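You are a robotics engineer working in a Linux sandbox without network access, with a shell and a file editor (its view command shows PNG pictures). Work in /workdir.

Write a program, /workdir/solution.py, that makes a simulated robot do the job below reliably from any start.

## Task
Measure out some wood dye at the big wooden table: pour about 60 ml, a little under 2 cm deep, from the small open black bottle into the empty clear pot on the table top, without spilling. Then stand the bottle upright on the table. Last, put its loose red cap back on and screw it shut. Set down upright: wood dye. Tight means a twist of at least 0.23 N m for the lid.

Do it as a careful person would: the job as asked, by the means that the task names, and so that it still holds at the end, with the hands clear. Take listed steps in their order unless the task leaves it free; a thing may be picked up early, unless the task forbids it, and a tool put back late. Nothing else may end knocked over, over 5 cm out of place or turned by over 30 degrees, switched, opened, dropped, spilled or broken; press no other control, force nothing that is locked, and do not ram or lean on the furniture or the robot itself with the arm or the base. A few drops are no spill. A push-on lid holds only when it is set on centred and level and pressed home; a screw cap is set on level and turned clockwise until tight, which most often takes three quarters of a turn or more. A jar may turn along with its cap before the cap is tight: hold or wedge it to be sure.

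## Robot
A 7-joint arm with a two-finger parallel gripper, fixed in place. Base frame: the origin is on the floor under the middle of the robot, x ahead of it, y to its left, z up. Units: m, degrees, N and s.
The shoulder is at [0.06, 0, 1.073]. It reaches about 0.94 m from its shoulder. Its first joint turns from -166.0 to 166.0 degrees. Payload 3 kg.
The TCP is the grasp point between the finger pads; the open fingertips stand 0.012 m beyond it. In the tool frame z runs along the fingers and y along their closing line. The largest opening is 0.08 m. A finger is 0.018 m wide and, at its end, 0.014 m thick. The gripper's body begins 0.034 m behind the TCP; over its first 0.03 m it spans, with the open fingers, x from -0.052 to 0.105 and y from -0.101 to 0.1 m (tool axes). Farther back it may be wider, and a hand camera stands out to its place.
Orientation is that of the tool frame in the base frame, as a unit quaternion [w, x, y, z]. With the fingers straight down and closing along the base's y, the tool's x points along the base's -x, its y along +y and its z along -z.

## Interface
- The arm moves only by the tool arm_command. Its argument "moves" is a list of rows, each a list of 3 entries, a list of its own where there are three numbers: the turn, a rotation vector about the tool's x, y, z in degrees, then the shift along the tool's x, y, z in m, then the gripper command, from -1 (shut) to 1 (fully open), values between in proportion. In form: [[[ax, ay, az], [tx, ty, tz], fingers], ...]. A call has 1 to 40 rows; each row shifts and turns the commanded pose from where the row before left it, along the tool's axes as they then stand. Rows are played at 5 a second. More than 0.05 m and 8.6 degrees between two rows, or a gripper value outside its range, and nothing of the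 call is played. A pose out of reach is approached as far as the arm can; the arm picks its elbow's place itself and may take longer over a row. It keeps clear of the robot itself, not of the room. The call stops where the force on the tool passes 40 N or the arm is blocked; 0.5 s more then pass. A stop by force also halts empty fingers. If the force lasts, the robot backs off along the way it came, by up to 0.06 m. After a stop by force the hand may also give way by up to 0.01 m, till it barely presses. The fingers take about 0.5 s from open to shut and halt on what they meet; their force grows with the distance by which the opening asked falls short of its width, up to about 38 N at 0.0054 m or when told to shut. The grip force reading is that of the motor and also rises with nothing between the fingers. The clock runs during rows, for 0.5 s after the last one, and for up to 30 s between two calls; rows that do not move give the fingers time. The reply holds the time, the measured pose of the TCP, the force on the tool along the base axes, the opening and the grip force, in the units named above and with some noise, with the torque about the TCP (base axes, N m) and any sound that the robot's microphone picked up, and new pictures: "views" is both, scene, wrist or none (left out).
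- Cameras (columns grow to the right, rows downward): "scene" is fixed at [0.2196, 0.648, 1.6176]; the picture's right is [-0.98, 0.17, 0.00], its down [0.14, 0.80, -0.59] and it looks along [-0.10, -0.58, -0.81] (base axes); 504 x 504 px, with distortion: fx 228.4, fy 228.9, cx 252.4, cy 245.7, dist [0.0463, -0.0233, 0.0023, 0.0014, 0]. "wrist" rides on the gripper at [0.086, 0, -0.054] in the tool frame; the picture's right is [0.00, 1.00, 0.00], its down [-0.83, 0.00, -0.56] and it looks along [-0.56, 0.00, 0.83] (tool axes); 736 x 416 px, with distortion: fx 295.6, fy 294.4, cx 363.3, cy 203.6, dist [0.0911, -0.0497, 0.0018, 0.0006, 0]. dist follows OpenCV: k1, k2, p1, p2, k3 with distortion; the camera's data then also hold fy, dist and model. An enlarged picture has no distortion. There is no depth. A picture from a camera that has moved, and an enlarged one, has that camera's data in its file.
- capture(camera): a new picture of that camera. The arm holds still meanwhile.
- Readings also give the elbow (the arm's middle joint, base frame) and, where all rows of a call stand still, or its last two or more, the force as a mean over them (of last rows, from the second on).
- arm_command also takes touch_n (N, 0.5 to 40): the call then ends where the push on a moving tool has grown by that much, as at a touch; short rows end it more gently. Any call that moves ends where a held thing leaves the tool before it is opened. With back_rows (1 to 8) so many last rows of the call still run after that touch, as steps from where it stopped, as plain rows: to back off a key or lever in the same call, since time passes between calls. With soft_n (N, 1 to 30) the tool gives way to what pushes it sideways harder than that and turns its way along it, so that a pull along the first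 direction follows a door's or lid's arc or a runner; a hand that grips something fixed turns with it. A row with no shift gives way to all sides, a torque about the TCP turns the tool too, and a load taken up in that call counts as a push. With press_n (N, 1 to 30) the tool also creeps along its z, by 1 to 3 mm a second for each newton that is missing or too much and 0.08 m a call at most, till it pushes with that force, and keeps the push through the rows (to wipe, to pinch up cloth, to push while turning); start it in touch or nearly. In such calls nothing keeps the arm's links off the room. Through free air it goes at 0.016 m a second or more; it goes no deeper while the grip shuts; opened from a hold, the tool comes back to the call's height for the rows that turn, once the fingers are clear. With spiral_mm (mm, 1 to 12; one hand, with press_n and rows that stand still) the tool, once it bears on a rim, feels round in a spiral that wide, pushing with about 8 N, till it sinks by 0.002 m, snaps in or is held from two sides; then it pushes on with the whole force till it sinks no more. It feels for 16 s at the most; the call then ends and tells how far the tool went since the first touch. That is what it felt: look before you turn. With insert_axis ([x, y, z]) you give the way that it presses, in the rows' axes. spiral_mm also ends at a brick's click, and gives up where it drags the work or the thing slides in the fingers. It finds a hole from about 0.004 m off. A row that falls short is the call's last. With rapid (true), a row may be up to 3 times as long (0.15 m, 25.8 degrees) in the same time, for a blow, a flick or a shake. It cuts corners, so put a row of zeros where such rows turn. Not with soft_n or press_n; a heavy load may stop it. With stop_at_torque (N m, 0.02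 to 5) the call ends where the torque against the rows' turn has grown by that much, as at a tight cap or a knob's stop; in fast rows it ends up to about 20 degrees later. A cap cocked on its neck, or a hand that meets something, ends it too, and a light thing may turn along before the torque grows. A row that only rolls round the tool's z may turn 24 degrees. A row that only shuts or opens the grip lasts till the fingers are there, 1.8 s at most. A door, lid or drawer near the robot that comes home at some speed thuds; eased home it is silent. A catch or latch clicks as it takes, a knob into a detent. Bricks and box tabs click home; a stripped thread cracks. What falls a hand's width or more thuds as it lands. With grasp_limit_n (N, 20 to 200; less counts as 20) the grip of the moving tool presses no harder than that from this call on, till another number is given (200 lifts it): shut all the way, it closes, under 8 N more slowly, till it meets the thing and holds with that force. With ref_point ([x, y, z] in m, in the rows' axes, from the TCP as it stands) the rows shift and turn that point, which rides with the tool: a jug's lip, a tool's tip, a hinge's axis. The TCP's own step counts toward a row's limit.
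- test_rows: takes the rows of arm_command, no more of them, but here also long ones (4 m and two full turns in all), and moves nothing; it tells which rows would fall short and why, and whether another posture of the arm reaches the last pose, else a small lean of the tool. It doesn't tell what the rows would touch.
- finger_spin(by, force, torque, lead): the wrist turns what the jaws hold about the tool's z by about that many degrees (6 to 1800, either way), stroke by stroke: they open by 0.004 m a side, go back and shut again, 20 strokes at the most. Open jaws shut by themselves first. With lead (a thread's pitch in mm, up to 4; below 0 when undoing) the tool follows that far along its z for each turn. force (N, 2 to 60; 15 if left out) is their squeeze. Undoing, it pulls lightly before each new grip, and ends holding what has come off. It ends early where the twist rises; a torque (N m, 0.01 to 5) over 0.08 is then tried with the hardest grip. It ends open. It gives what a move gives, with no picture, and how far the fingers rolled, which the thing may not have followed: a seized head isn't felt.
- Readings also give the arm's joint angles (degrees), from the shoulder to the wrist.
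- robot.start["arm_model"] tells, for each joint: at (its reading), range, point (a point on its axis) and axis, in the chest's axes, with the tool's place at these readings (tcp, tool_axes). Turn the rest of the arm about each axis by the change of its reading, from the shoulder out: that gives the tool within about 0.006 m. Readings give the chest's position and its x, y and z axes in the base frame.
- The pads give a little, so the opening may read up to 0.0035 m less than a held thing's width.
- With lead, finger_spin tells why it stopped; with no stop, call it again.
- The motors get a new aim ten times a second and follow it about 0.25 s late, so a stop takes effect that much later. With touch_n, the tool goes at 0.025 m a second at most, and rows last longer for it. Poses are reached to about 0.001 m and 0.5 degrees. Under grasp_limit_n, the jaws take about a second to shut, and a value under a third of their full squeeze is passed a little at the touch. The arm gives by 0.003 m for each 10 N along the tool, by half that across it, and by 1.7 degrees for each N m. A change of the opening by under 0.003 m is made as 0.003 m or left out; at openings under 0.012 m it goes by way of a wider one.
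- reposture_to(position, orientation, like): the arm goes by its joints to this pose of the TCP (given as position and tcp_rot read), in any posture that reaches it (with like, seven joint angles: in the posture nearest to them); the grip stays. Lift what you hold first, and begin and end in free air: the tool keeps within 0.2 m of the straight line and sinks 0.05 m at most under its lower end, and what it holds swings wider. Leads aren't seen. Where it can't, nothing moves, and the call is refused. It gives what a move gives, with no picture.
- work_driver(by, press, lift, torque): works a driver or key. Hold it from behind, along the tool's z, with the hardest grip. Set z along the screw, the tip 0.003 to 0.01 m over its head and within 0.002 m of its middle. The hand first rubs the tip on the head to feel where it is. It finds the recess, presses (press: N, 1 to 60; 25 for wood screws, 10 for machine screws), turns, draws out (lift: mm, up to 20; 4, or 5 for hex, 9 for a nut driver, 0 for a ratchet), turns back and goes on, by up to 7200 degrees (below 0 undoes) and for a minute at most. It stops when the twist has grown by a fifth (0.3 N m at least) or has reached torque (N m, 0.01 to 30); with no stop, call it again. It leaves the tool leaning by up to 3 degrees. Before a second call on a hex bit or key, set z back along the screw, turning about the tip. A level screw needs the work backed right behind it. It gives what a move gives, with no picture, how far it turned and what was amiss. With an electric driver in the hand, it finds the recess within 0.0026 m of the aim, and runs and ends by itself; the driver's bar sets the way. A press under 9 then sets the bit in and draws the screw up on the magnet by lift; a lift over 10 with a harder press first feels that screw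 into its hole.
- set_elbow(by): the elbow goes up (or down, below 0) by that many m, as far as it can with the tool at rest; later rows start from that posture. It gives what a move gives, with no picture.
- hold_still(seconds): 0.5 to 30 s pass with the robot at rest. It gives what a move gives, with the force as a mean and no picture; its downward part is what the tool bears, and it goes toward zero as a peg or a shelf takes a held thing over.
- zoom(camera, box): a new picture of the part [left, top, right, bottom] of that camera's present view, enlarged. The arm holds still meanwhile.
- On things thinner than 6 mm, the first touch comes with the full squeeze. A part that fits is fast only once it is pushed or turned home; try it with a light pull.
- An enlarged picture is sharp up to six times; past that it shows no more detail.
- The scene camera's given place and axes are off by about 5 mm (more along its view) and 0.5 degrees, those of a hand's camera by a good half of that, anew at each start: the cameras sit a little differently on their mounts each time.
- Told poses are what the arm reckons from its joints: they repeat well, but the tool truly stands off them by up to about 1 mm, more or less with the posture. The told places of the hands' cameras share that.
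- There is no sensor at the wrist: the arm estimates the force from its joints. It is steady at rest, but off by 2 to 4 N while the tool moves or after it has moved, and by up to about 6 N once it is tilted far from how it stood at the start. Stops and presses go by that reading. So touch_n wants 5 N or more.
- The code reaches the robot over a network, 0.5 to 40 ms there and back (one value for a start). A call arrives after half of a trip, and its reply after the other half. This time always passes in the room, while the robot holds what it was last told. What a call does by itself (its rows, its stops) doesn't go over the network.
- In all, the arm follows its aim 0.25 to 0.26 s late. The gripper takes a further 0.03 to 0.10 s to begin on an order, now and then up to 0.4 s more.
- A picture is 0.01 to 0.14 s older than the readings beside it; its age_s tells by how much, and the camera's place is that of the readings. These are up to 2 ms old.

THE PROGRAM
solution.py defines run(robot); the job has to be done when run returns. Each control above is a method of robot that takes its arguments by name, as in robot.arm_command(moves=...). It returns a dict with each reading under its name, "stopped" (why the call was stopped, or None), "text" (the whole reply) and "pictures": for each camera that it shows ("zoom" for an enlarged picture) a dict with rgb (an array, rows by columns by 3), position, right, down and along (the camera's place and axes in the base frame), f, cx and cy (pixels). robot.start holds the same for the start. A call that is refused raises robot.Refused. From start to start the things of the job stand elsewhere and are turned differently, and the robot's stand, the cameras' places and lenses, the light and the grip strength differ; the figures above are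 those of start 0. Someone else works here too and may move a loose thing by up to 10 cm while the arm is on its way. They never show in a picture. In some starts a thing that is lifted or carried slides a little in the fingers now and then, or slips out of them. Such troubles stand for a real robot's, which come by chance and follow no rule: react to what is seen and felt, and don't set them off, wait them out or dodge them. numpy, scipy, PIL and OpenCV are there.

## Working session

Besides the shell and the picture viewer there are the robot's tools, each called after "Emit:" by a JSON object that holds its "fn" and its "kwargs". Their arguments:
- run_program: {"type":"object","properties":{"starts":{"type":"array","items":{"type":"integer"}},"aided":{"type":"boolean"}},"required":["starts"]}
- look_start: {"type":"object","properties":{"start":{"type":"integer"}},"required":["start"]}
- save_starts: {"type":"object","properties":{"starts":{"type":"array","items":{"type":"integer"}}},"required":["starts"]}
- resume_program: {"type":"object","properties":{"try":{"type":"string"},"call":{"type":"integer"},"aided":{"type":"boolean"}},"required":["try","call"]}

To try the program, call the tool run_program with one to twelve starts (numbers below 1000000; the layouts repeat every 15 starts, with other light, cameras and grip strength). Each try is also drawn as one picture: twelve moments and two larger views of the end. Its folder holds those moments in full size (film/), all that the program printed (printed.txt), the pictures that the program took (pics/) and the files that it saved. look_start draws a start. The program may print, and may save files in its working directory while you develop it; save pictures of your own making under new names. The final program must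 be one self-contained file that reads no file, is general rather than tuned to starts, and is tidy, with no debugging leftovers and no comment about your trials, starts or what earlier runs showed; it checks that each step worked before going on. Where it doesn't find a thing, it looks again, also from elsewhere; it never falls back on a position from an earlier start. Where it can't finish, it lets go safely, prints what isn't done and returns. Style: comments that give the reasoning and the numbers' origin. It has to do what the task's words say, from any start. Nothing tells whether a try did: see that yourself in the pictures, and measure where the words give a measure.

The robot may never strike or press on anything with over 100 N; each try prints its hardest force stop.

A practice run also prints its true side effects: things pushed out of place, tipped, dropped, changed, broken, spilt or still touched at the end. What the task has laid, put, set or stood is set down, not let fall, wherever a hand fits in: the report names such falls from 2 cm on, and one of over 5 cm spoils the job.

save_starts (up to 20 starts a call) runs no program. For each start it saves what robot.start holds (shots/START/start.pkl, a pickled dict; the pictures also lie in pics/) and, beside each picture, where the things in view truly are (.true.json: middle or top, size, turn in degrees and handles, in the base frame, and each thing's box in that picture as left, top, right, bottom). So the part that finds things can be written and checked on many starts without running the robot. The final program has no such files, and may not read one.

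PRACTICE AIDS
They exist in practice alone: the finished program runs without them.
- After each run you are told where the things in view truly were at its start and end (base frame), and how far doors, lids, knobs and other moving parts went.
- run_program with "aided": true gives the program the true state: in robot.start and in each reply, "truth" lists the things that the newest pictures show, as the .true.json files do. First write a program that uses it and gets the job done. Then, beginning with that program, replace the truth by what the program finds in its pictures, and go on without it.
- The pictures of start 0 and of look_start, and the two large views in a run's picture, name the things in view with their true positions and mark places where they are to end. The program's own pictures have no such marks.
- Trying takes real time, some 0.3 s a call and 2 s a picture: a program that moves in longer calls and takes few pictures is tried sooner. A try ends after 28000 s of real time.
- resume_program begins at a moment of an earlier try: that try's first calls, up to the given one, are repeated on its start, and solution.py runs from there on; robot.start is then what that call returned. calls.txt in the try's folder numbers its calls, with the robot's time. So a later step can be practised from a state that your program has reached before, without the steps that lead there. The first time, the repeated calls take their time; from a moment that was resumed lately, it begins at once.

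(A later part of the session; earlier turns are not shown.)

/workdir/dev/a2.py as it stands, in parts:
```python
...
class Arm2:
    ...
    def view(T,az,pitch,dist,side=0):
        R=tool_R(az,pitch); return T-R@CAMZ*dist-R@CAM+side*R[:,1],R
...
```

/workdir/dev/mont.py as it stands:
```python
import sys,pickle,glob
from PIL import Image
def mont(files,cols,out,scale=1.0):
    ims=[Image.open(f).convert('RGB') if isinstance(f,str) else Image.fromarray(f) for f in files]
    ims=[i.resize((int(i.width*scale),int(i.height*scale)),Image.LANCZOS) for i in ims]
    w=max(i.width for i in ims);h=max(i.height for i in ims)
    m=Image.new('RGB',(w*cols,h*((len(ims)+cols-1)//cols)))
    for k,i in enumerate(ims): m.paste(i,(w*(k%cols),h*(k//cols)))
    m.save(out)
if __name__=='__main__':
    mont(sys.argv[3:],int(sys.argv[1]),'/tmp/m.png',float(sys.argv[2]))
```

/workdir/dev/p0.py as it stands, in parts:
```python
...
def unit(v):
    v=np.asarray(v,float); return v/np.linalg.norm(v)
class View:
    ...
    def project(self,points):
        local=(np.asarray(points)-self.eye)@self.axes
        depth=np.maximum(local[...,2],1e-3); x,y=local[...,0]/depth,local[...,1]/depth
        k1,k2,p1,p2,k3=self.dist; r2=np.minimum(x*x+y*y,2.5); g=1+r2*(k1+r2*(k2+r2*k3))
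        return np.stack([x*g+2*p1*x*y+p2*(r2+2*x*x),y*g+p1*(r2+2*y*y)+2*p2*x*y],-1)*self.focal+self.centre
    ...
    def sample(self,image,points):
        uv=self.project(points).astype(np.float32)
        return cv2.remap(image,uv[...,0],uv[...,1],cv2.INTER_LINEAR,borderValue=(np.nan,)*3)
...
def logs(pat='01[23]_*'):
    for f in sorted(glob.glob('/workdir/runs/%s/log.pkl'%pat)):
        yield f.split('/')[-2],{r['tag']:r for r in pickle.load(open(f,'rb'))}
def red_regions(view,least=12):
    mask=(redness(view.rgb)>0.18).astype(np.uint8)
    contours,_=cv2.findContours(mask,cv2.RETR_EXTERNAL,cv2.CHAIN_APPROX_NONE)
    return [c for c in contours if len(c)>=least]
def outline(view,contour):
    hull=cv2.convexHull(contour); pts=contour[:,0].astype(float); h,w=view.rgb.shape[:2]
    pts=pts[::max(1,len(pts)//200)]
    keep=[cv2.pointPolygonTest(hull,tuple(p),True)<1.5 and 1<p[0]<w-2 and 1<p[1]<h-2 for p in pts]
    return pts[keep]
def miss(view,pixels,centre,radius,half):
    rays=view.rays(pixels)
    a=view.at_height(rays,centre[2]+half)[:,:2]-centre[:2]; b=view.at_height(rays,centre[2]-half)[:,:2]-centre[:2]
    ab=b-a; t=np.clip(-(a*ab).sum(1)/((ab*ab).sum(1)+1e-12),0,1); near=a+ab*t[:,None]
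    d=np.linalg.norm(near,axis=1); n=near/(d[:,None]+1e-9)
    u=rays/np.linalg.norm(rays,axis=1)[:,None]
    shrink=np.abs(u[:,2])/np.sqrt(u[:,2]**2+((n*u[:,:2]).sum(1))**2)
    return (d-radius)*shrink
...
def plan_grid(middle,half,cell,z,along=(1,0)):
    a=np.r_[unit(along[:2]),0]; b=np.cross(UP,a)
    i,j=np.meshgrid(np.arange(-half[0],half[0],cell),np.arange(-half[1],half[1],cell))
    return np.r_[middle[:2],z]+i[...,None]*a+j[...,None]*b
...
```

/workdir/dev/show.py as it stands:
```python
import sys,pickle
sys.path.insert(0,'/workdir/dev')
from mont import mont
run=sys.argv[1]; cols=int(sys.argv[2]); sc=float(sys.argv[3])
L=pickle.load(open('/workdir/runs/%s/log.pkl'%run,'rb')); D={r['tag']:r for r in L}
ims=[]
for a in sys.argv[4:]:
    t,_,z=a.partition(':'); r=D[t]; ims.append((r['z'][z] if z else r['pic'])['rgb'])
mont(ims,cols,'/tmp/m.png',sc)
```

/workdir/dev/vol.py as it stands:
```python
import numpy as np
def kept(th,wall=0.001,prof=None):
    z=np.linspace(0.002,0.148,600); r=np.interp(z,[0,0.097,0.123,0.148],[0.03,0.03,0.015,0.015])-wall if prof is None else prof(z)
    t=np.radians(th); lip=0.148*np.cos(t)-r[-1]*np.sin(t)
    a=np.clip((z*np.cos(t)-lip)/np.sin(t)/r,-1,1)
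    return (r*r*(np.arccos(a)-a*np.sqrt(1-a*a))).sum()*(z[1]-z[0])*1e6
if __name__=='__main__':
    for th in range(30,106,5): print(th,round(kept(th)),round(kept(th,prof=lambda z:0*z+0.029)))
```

```bash
cd /workdir; cat >> dev/p0.py <<'E'
def stereo_points(a,b,table):
    cell=0.0015; base=b.eye-a.eye; grid=plan_grid((a.eye+b.eye)/2,(0.55,0.36),cell,table,base)
    ims=[]
    for v in (a,b):
        im=v.sample(v.rgb.astype(np.float32),grid)
        ims.append(im)
    def finger_free(v):
        uv=v.project(grid); h,w=v.rgb.shape[:2]
        return (uv[...,0]>2)&(uv[...,0]<w-3)&(uv[...,1]>2)&(uv[...,1]<0.70*h)
    length=np.linalg.norm(base[:2]); above=a.eye[2]-table
    low=-int(0.8*length/cell)-2; span=16*int(np.ceil((1.6*length/cell-low)/16))
    pad=span
    pic=[cv2.copyMakeBorder(np.nan_to_num(i).astype(np.uint8),0,0,pad,pad,cv2.BORDER_CONSTANT) for i in ims]
    m=cv2.StereoSGBM_create(low,span,5,P1=8*75,P2=48*75,disp12MaxDiff=1,uniquenessRatio=10,speckleWindowSize=60,speckleRange=2,mode=cv2.STEREO_SGBM_MODE_HH4)
    d=m.compute(*pic)[:,pad:-pad]/16
    good=(d>=low)&finger_free(a)
    cols=np.clip(np.arange(d.shape[1])-np.round(d).astype(int),0,d.shape[1]-1)
    good&=np.take_along_axis(finger_free(b),cols,1)
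    shift=d[good]*cell
    return a.eye+(grid[good]-a.eye)*(length/(length+shift))[:,None]
E
cat > /tmp/a.py <<'E'
import sys; sys.path.insert(0,'/workdir/dev')
from p0 import *
import time
ims=[]
for n,D in list(logs())[:6]:
    T=D['t3']['truth']; P=np.array(T['odds pot']['centre']); B=np.array(T['wood dye bottle']['centre'])
    V=[View(D[t]['pic']) for t in ['t0','t1','t2','t3']]; t=time.time()
    c=0.005; o=(B+P)[:2]/2-0.45; N=180; H=[]
    for i,j in [(0,1),(1,2),(2,3)]:
        p=stereo_points(V[i],V[j],0.87); ij=((p[:,:2]-o)/c).astype(int); ok=((ij>=0)&(ij<N)).all(1)
        h=np.full((N,N),-1.0); np.maximum.at(h,(ij[ok,1],ij[ok,0]),p[ok,2]-0.87); H.append(h)
    H=np.array(H); Hd=np.array([cv2.dilate(h,np.ones((2,2))) for h in H]); S=np.sort(Hd,0)
    for h in [H.max(0),S[-2]]:
        im=cv2.applyColorMap((np.clip((h+0.01)/0.17,0,1)*255).astype(np.uint8),cv2.COLORMAP_TURBO)[...,::-1].copy(); im[h<-0.02]=90; im[h==-1]=0
        ims.append(cv2.resize(im[::-1],None,fx=2.3,fy=2.3,interpolation=0))
    print(n,time.time()-t)
mont(ims,4,'/tmp/m.png')
E
python3 /tmp/a.py
```

```text
012_start1 0.784710168838501
012_start12 0.808053731918335
013_start2 0.6154882907867432
013_start27 0.6179413795471191
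013_start3 0.6679332256317139
013_start4 0.7131974697113037
```

View /tmp/m.png

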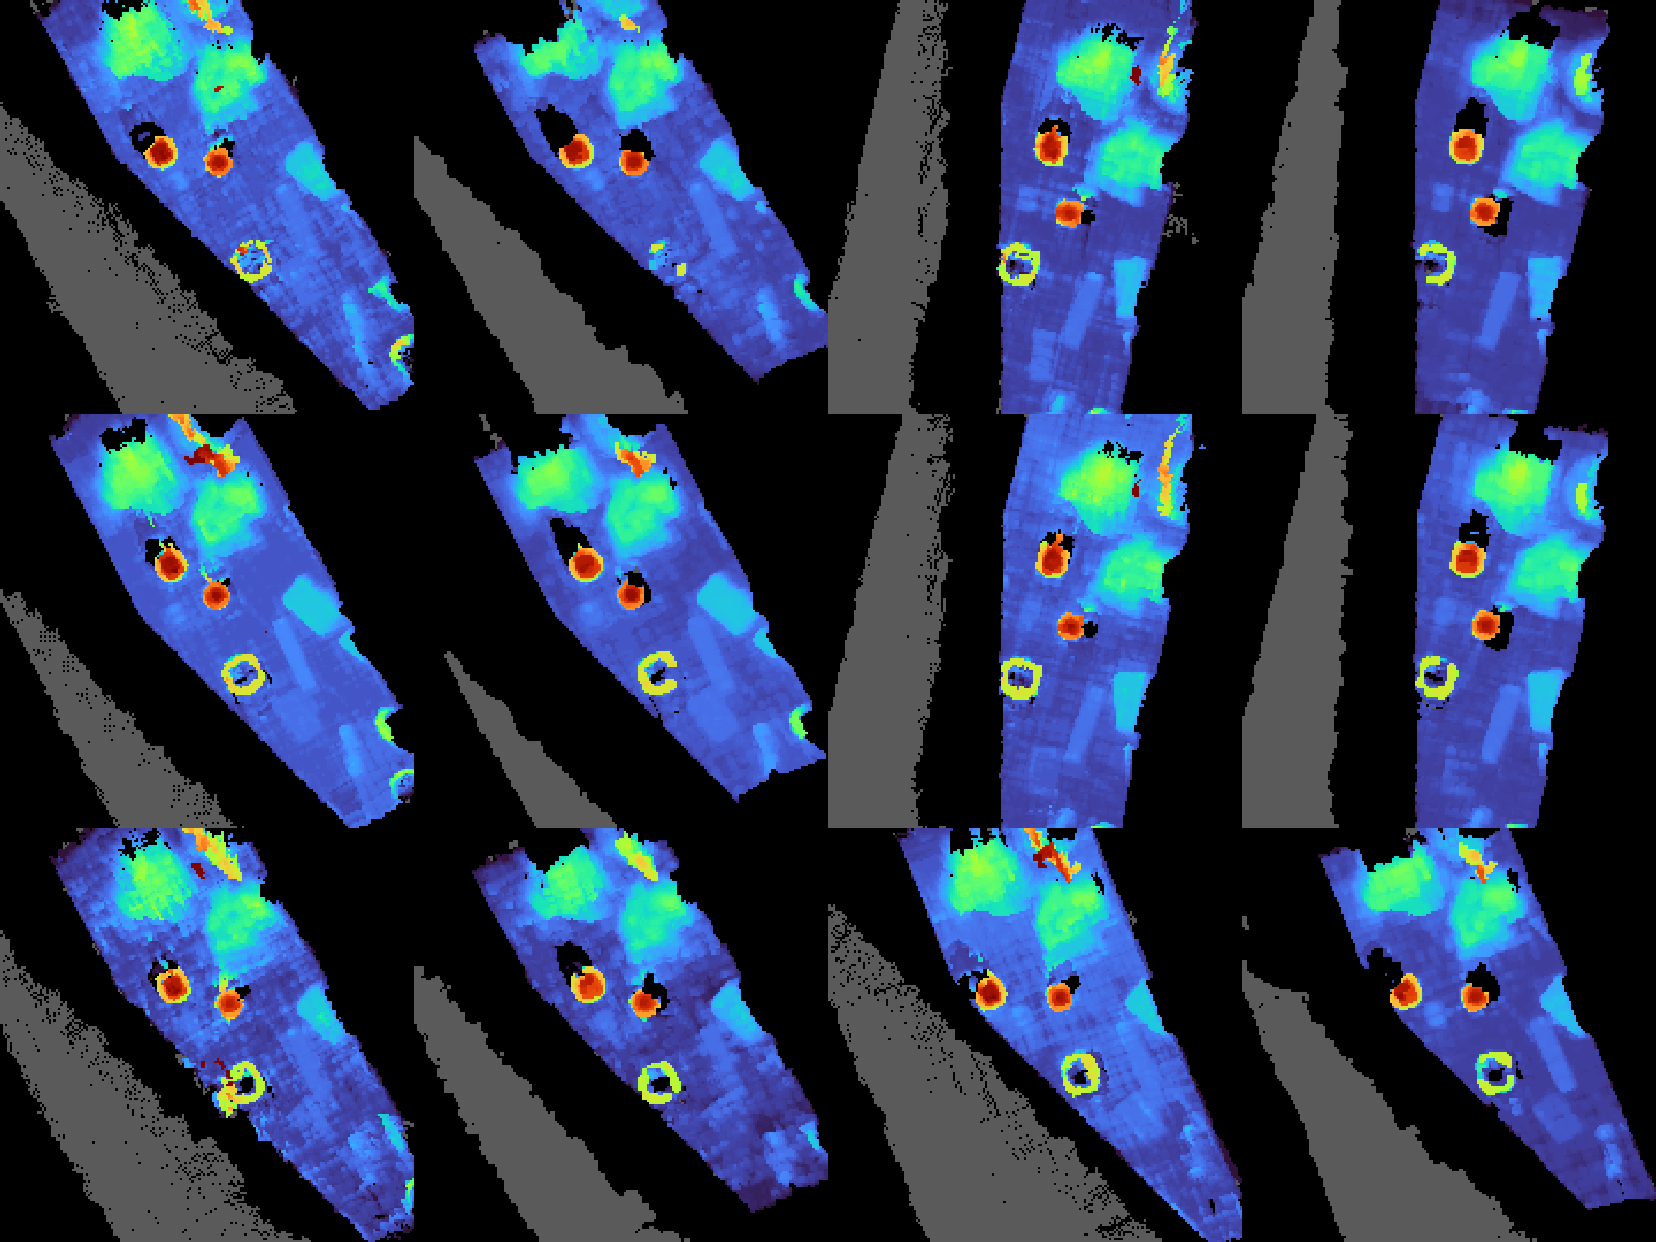

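```bash
cd /workdir; cat > /tmp/a.py <<'E'
import sys; sys.path.insert(0,'/workdir/dev')
from p0 import *
ims=[]
def edge(view,c,r,z,n=120):
    # ridge/edge strength along a circle
    th=np.linspace(0,2*np.pi,n,endpoint=False); P=np.stack([c[0]+r*np.cos(th),c[1]+r*np.sin(th),0*th+z],-1)
    return P
for n,D in logs():
    if n not in('012_start1','013_start4','013_start6','013_start27'): continue
    for tag in [t for t in D if t[:3]=='lev'][:1]+[t for t in D if t[:3]=='lev'][-2:]:
        T=D[tag]['truth']; P=np.array(T['odds pot']['centre']); v=View(D[tag]['z']['pot'])
        a0=np.arctan2(*(v.eye-P)[1::-1]); th=a0+np.linspace(-np.pi/2,1.5*np.pi,540); z=np.arange(0.09,-0.008,-0.0003)
        r=0.032+(z-0.003)*0.006/0.081
        G=np.stack([P[0]+r[:,None]*np.cos(th),P[1]+r[:,None]*np.sin(th),0.87+z[:,None]+0*th],-1)
        im=np.nan_to_num(v.sample(v.rgb.astype(np.float32),G)).astype(np.uint8)
        for k in range(0,90,10): y=int((0.09-k/1000)/0.0003); im[y,:8]=(0,255,0); im[y,265:275]=(0,255,0)
        ims.append(im)
print(T['odds pot'],np.degrees(np.arcsin(unit(v.eye-P+[0,0,0.03])[2])))
mont(ims,3,'/tmp/m.png')
E
python3 /tmp/a.py
```

```text
{'name': 'odds pot', 'centre': [0.61, 0.272, 0.912], 'size': [0.08, 0.076, 0.084], 'yaw': -38.0, 'tilt': 0, 'foot_top_z': [0.87, 0.954]} 29.010636901959657
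```

View /tmp/m.png

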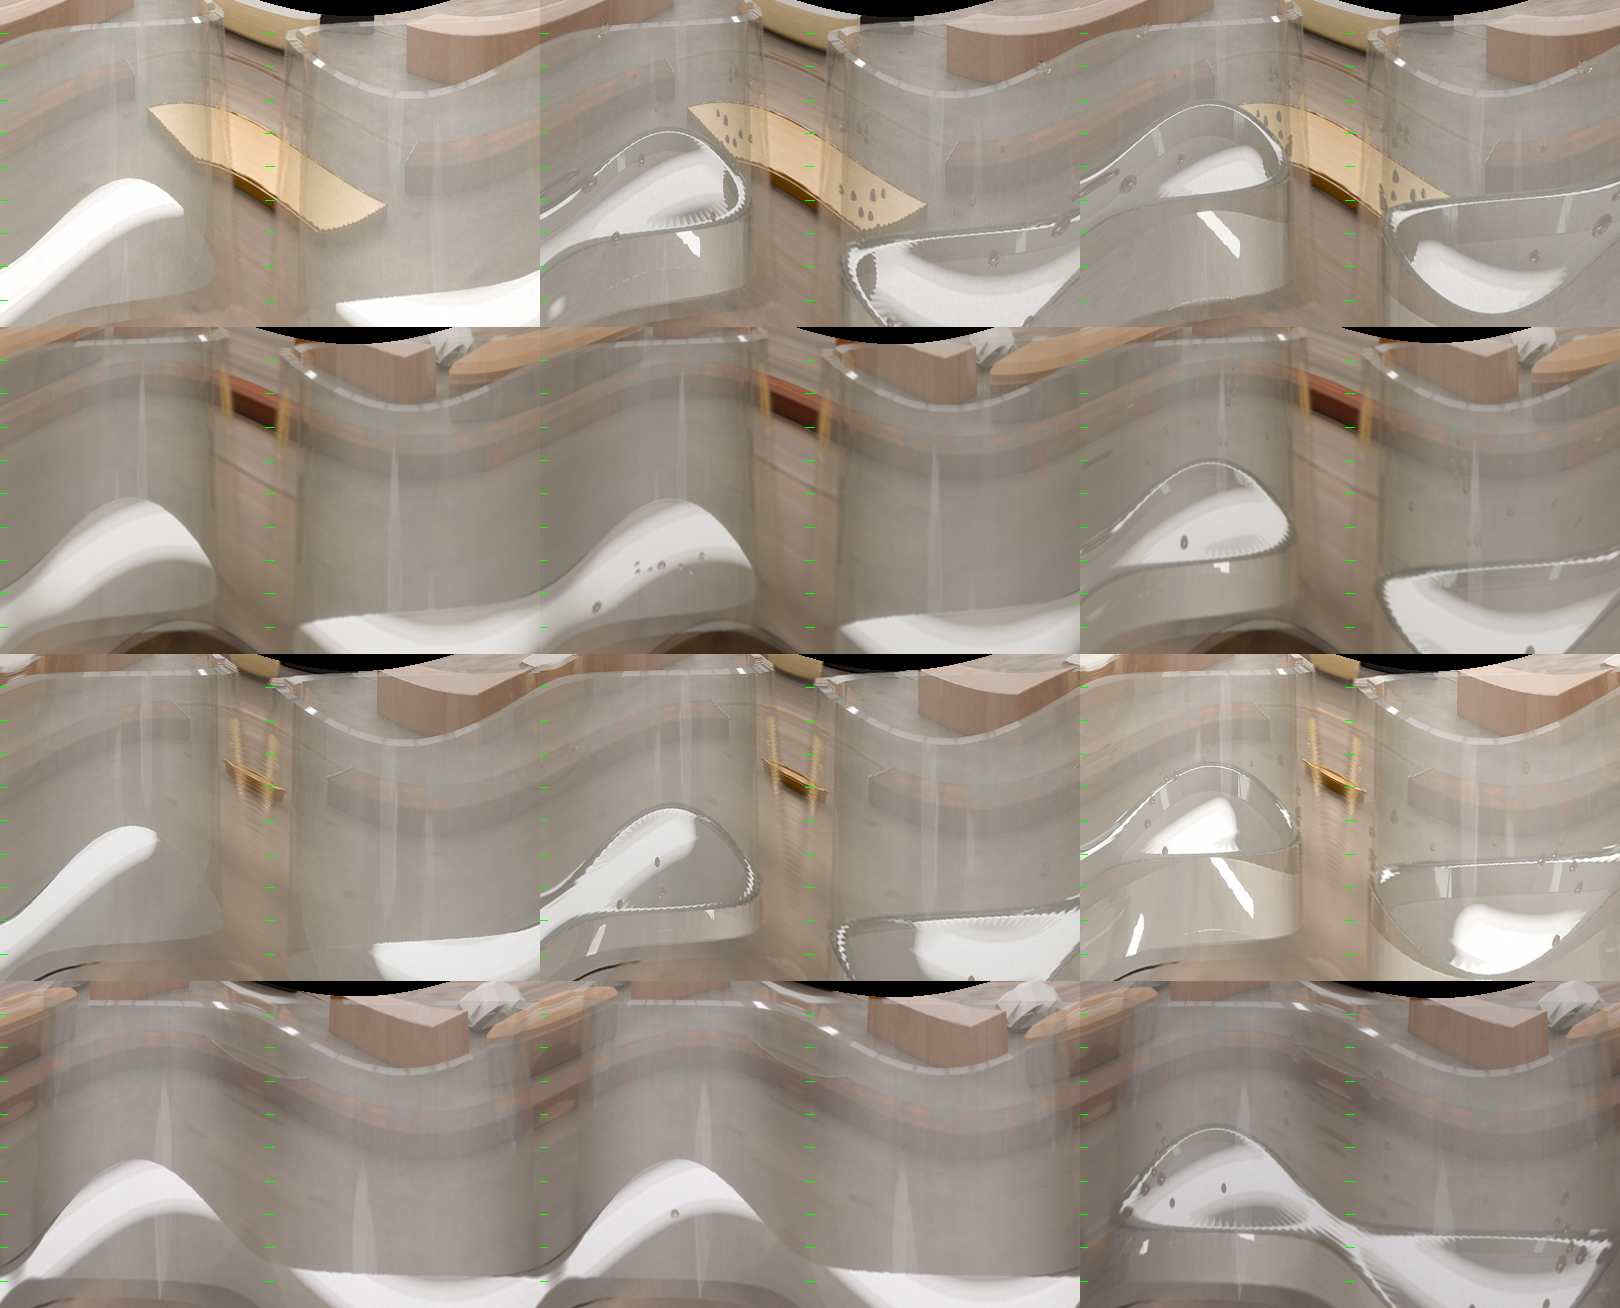

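```bash
cd /workdir; cat >> dev/p0.py <<'E'
def quick_mount(D):
    obs=[]
    for tag in ['c0','c1','t1','c2','pre']:
        for k,z in D[tag]['z'].items():
            if k=='pot': continue
            v=View(z); T=D[tag]['truth']; c=np.array(T['lid']['centre']) if k=='cap' else np.array(T['wood dye bottle']['centre'])+[0,0,0.057]
            uv=v.project(c); cc=min(red_regions(v,100),key=lambda q:np.linalg.norm(q[:,0].mean(0)-uv)); obs.append((k,z,outline(v,cc),c))
    def res(x):
        out=[np.r_[x[:3]/0.003,x[3:6]/0.006]*0.001]
        for k,z,px,c in obs:
            out.append(miss(View(z,x[:6]),px,np.r_[c[:2],0.8775],0.0179,0.0073) if k=='cap' else miss(View(z,x[:6]),px,np.r_[c[:2],1.0009],0.018,0.0006))
        return np.concatenate(out)
    return least_squares(res,np.zeros(6),loss='soft_l1',f_scale=0.0005,x_scale=0.001).x
E
cat > /tmp/a.py <<'E'
import sys; sys.path.insert(0,'/workdir/dev')
from p0 import *
M={}; ims=[]
for n,D in logs():
    M[n]=m=quick_mount(D); print(n,m[:3]*1000,np.degrees(m[3:]))
    if 'p74' not in D: continue
    T=D['p74']['truth']; P=np.array(T['odds pot']['centre']); a=np.radians(T['odds pot']['yaw']); P[:2]-=0.002*np.array([np.cos(a),np.sin(a)])
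    if len(ims)<12:
      for pic,z in [(D['t3']['z']['pot'],0.873),(D['t3']['z']['pot'],0.954),(D['p74']['z']['floor'],0.873),(D['p74']['pic'],0.954)]:
        v=View(pic,m); g=plan_grid(P,(0.048,0.048),0.00024,z); im=np.nan_to_num(v.sample(v.rgb.astype(np.float32),g)).astype(np.uint8)
        for r in [30,35,40]:
            for t in range(0,360,10): cv2.circle(im,(int(200+r/0.24*np.cos(np.radians(t))),int(200+r/0.24*np.sin(np.radians(t)))),1,(0,200,0),-1)
        ims.append(im)
pickle.dump(M,open('/tmp/mounts.pkl','wb')); mont(ims,4,'/tmp/m.png')
E
python3 /tmp/a.py
```

```text
012_start1 [ 1.57 -3.25  1.46] [-0.2   0.01 -0.04]
012_start12 [ 0.77 -3.06  2.76] [-0.25  0.09  0.03]
013_start2 [ 3.3  -0.54  3.31] [ 0.11 -0.2   0.07]
013_start27 [2.75 0.7  1.74] [ 0.1  -0.06 -0.01]
013_start3 [-0.92  0.93 -2.97] [-0.07 -0.01 -0.1 ]
013_start4 [ 2.51  0.01 -0.59] [ 0.12  0.27 -0.16]
013_start5 [ 2.06  3.17 -0.24] [-0.11 -0.45 -0.31]
013_start6 [-0.16 -0.6  -1.58] [-0.24 -0.42 -0.03]
```

View /tmp/m.png

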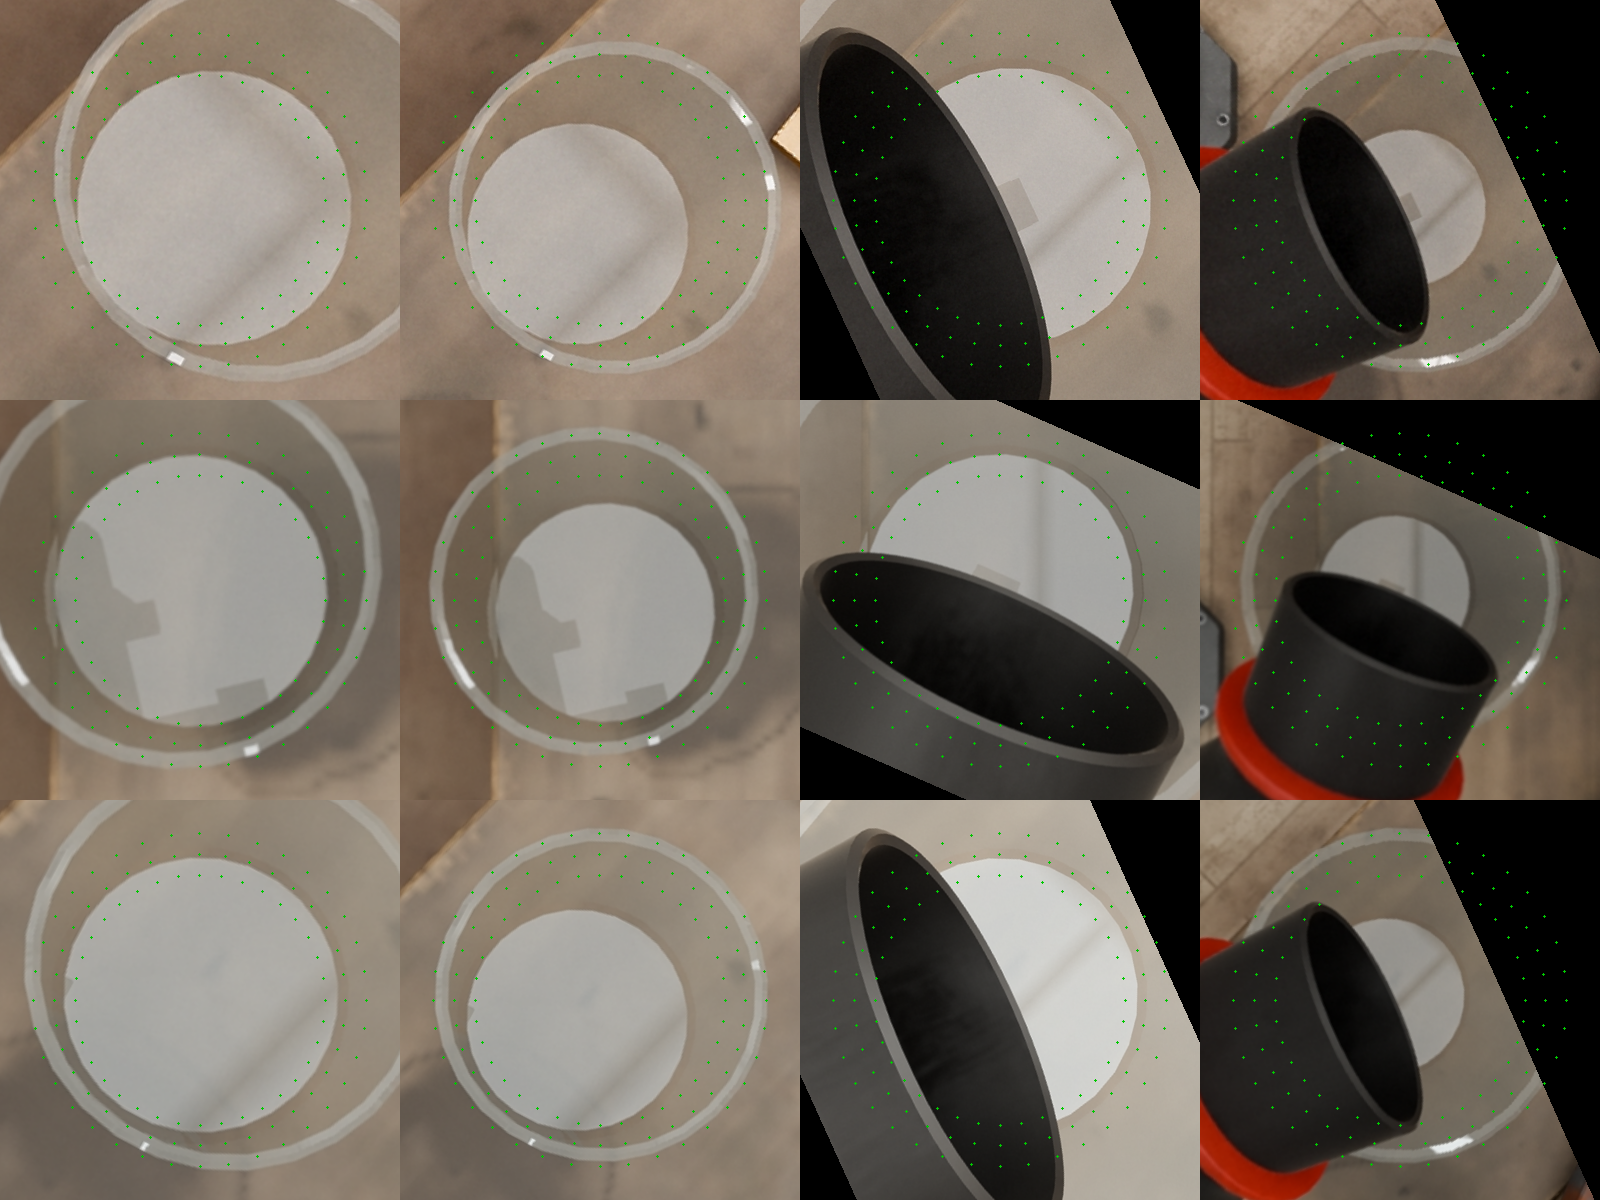

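```bash
cd /workdir; cat >> dev/p0.py <<'E'
def circle(radius,z,n=72):
    a=np.linspace(0,2*np.pi,n,endpoint=False); return np.column_stack([radius*np.cos(a),radius*np.sin(a),np.full(n,z)])
class Edges:
    def __init__(self,view,blur=1.5):
        self.view=view; light=cv2.GaussianBlur(np.log(view.rgb.astype(np.float32).mean(2)+20),(0,0),blur)
        g=np.dstack([cv2.Sobel(light,-1,1,0),cv2.Sobel(light,-1,0,1)])/8; self.raw=g
        self.field=g/(np.linalg.norm(g,axis=2,keepdims=True)+0.004)
    def across(self,rings):
        uv=self.view.project(rings).astype(np.float32); t=np.roll(uv,-1,-2)-np.roll(uv,1,-2); t/=np.linalg.norm(t,axis=-1,keepdims=True)+1e-6
        g=cv2.remap(self.field,uv[...,0],uv[...,1],cv2.INTER_LINEAR)
        return g[...,0]*t[...,1]-g[...,1]*t[...,0]
def pot_pose(view,foot,reach=0.006,step=0.0004,floor=True):
    E=Edges(view); feet=plan_grid(foot,(reach,reach),step,foot[2]).reshape(-1,1,3)
    parts=[E.across(feet+circle(0.040,0.084)).mean(1),-E.across(feet+circle(0.037,0.084)).mean(1),E.across(feet+circle(0.0327,0.003)).mean(1)]
    return feet[:,0],np.array(parts)
E
cat > /tmp/a.py <<'E'
import sys; sys.path.insert(0,'/workdir/dev')
from p0 import *
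M=pickle.load(open('/tmp/mounts.pkl','rb')); ims=[]
for n,D in logs():
    for tag,z in [('t3','pot'),('lev0','pot'),('lev82','pot'),('p74','floor'),('p74',None),('p82',None)]:
        if tag not in D: continue
        P=np.array(D[tag]['truth']['odds pot']['centre']); P[2]=0.87
        feet,S=pot_pose(View(D[tag]['z'][z] if z else D[tag]['pic'],M[n]),P); i=S.sum(0).argmax()
        print(n,tag,z,(feet[i]-P)[:2]*1000,S[:,i],'each',np.array([(feet[s.argmax()]-P)[:2]*1000 for s in S]).ravel(),S.max(1))
E
python3 /tmp/a.py | head -24
```

```text
012_start1 t3 pot [1.6 0.8] [0.88 0.72 0.92] each [1.6 0.4 1.6 0.8 1.6 0.8] [0.88 0.72 0.92]
012_start1 lev0 pot [0.8 2. ] [0.52 0.65 0.67] each [ 1.6  1.6  1.6  2.8 -0.8  2. ] [0.56 0.69 0.87]
012_start1 lev82 pot [1.6 2.8] [0.52 0.69 0.25] each [ 2.   2.   1.6  2.8 -1.2  2.4] [0.59 0.69 0.49]
012_start1 p74 floor [ 1.6 -0.4] [0.25 0.37 0.59] each [ 1.6 -0.4  1.6 -0.4  1.6  0. ] [0.25 0.37 0.63]
012_start1 p74 None [1.2 0. ] [0.35 0.41 0.71] each [ 0.4  0.   0.8  0.4  1.6 -0.4] [0.37 0.43 0.74]
012_start1 p82 None [ 2.4 -0.4] [0.3  0.4  0.35] each [ 2.   0.   2.  -0.4  3.6 -1.2] [0.31 0.41 0.45]
012_start12 t3 pot [-0.8 -0.4] [0.84 0.85 0.94] each [-0.8 -0.4 -0.8 -0.4 -1.2 -0.4] [0.84 0.85 0.95]
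012_start12 lev0 pot [-2.4 -0.4] [0.25 0.27 0.72] each [-2.8  1.2 -2.8 -0.4 -2.  -0.8] [0.39 0.28 0.8 ]
012_start12 lev82 pot [-2.  -0.4] [0.3  0.25 0.75] each [-2.4  0.8 -2.4 -0.4 -1.6 -1.2] [0.38 0.27 0.82]
012_start12 p74 floor [-0.8 -0.8] [ 0.09 -0.03  0.49] each [ 2.4 -0.8  2.8 -1.2  0.4 -0.4] [0.17 0.12 0.62]
012_start12 p74 None [1.6 0. ] [ 0.24 -0.01  0.6 ] each [-0.8  2.8 -6.   4.   0.8 -0.4] [0.26 0.12 0.62]
012_start12 p82 None [-1.6 -0.8] [0.18 0.02 0.56] each [-2.   3.6 -3.6 -4.4  0.4 -0.4] [0.24 0.13 0.7 ]
013_start2 t3 pot [ 2.  -1.2] [0.88 0.9  0.94] each [ 2.  -1.2  2.  -1.2  2.  -1.2] [0.88 0.9  0.94]
013_start2 lev0 pot [1.2 0.4] [0.39 0.64 0.78] each [2.4 0.  1.2 0.4 0.  0.8] [0.42 0.64 0.88]
013_start2 lev82 pot [1.2 0.4] [0.36 0.63 0.8 ] each [2.  0.4 1.6 0.4 0.  0.8] [0.42 0.64 0.88]
013_start2 p74 floor [ 2.  -1.2] [0.28 0.33 0.57] each [ 1.6 -0.8  1.6 -0.8  2.4 -0.8] [0.28 0.35 0.59]
013_start2 p74 None [ 2.  -0.8] [0.4  0.39 0.64] each [ 1.2 -0.4  2.  -1.2  3.2 -0.4] [0.42 0.39 0.65]
013_start2 p82 None [ 1.6 -0.8] [0.33 0.33 0.61] each [ 1.6 -0.8  0.8 -0.4  1.6 -0.8] [0.33 0.35 0.61]
013_start27 t3 pot [0.8 0. ] [0.91 0.92 0.94] each [0.8 0.  0.8 0.  1.2 0.4] [0.91 0.92 0.94]
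013_start27 lev0 pot [0.8 0.4] [0.42 0.57 0.86] each [ 1.2 -0.4  2.4  0.4  0.4  0.8] [0.44 0.62 0.88]
013_start27 lev82 pot [0.8 0.8] [0.43 0.59 0.87] each [0.8 0.4 1.2 0.8 0.4 1.2] [0.44 0.6  0.88]
013_start27 p74 floor [ 0.  -0.4] [0.33 0.4  0.52] each [ 0.  -0.4  0.  -0.4  0.4 -0.4] [0.33 0.4  0.54]
013_start27 p74 None [ 0.  -0.4] [0.38 0.4  0.6 ] each [ 0.4 -1.2  0.   0.   0.4 -0.4] [0.39 0.4  0.61]
013_start27 p82 None [-0.4 -0.4] [0.33 0.35 0.58] each [-0.4  0.  -0.4  0.4  1.2 -1.2] [0.33 0.36 0.6 ]
```

```bash
cd /workdir; cat > /tmp/a.py <<'E'
import sys; sys.path.insert(0,'/workdir/dev')
from p0 import *
M=pickle.load(open('/tmp/mounts.pkl','rb')); ims=[]
for n,D in logs():
    if 'lev0' not in D: continue
    P=np.array(D['lev0']['truth']['odds pot']['centre']); P[2]=0.87
    feet,S=pot_pose(View(D['lev0']['z']['pot'],M[n]),P); foot=feet[(S[2]+0.3*S[:2].sum(0)).argmax()]
    for tag in [t for t in D if t[:3]=='lev'][-2:]:
        v=View(D[tag]['z']['pot'],M[n]); E=Edges(v,1.2); h=np.arange(0.042,-0.004,-0.0002)
        a0=np.arctan2(*(v.eye-P)[1::-1]); th=a0+np.linspace(-np.pi/2,1.5*np.pi,300,endpoint=False); r=0.0327+h*0.0043/0.081
        G=foot+np.stack([r[:,None]*np.cos(th),r[:,None]*np.sin(th),0.003+h[:,None]+0*th],-1)
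        im=np.nan_to_num(v.sample(v.rgb.astype(np.float32),G)).astype(np.uint8); A=E.across(G)
        pl=np.full((len(h),100,3),255,np.uint8)
        for k in range(0,42,5): y=int((0.042-k/1000)/0.0002); pl[y]=200; im[y,:6]=(0,255,0)
        pl[:,50]=200
        for prof,c in [(A[:,20:130].mean(1),(255,0,0)),(A[:,170:280].mean(1),(0,0,255))]:
            cv2.polylines(pl,[np.column_stack([50+50*prof,np.arange(len(h))]).astype(np.int32)],False,c)
        ims.append(np.hstack([im,pl]))
mont(ims,4,'/tmp/m.png',1.03)
E
python3 /tmp/a.py
```

```text
(no output)
```

View /tmp/m.png

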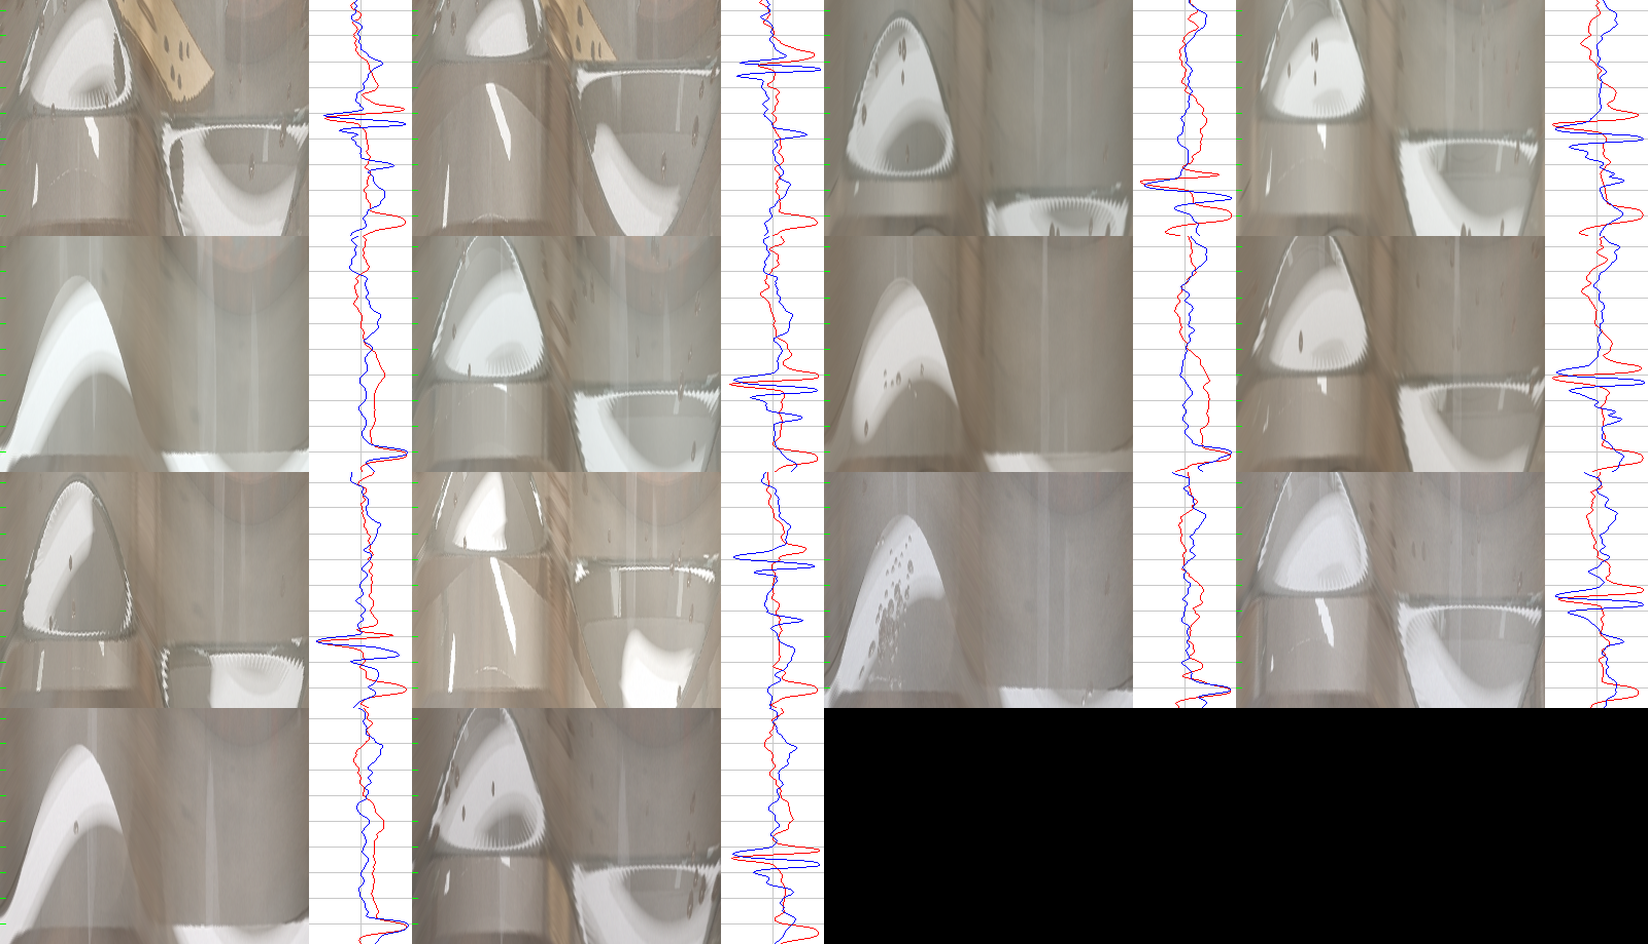

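```bash
cd /workdir; cat >> dev/p0.py <<'E'
def ring_height(view,foot):
    E=Edges(view,1.2); step=0.0002; h=np.arange(-0.004,0.045,step); r=0.0327+h*0.0043/0.081
    facing=np.arctan2(*(view.eye-foot)[1::-1]); prof=[]
    for side in (facing,facing+np.pi):
        a=side+np.radians(np.linspace(-62,62,60))
        prof.append(E.across(foot+np.stack([np.outer(r,np.cos(a)),np.outer(r,np.sin(a)),np.outer(0.003+h,np.ones(60))],-1))[:,1:-1].mean(1))
    near,far=prof; at=lambda p,mm:np.interp(h+mm/1000,h,p)
    score=-far+at(far,-1.6)-0.5*at(far,-3.3)+0.7*(at(near,1.3)-at(near,-0.2))
    score[h<0.002]=-1; i=score.argmax()
    return h[i],score[i],score[np.abs(h-h[i])>0.002].max()
def volume(h):
    r0=32.7; r1=r0+4.3*h/0.081; return np.pi*h*(r0*r0+r0*r1+r1*r1)/3
E
cat > /tmp/a.py <<'E'
import sys; sys.path.insert(0,'/workdir/dev')
from p0 import *
from vol import kept
M=pickle.load(open('/tmp/mounts.pkl','rb')); ims=[]
for n,D in logs():
    if 'lev0' not in D: continue
    P=np.array(D['lev0']['truth']['odds pot']['centre']); P[2]=0.87
    feet,S=pot_pose(View(D['lev0']['z']['pot'],M[n]),P); foot=feet[(S[2]+0.3*S[:2].sum(0)).argmax()]
    print(n,end=' ')
    for tag in [t for t in D if t[:3]=='lev']:
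        h,s,o=ring_height(View(D[tag]['z']['pot'],M[n]),foot); th=int(tag[3:])
        print('| %s s%.1f/%.1f'%(tag,s,o),'h%.1f v%.0f fill %.0f'%(h*1000,volume(h),volume(h)+kept(th)) if s>1.5 else '',end=' ')
    print()
E
python3 /tmp/a.py;  for s in 2 4 5 6 27; do python3 dev/show.py 013_start$s 8 0.28 p74:floor p76:floor p78:floor p80:floor p82:floor p84:floor p86:floor p88:floor; cp /tmp/m.png /tmp/r$s.png; done; python3 dev/mont.py 1 1 /tmp/r2.png /tmp/r4.png /tmp/r5.png /tmp/r6.png /tmp/r27.png
```

```text
012_start1 | lev0 s0.3/0.3  | lev74 s0.3/0.2  | lev78 s0.4/0.2  | lev82 s2.7/0.5 h8.6 v29 fill 165 | lev86 s2.8/0.5 h19.6 v68 fill 163 | lev90 s2.2/0.7 h30.0 v106 fill 163 
012_start12 | lev0 s0.1/0.1  | lev74 s0.1/0.1  | lev78 s0.2/0.1  | lev82 s0.1/0.1  | lev86 s1.7/0.4 h6.2 v21 fill 116 | lev90 s2.2/0.4 h17.2 v59 fill 116 
013_start2 | lev0 s0.5/0.3  | lev82 s0.5/0.3  | lev88 s2.8/0.7 h13.6 v47 fill 122 
013_start27 | lev0 s0.4/0.1  | lev82 s0.4/0.2  | lev88 s2.9/0.4 h15.0 v52 fill 127 
013_start4 | lev0 s0.5/0.4  | lev82 s2.4/0.6 h8.8 v30 fill 166 | lev88 s2.1/0.8 h25.6 v90 fill 165 
013_start5 | lev0 s0.6/0.3  | lev82 s0.5/0.4  | lev88 s3.0/0.4 h17.8 v62 fill 137 
013_start6 | lev0 s0.3/0.3  | lev82 s0.3/0.3  | lev88 s2.9/0.6 h13.2 v45 fill 121 
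```

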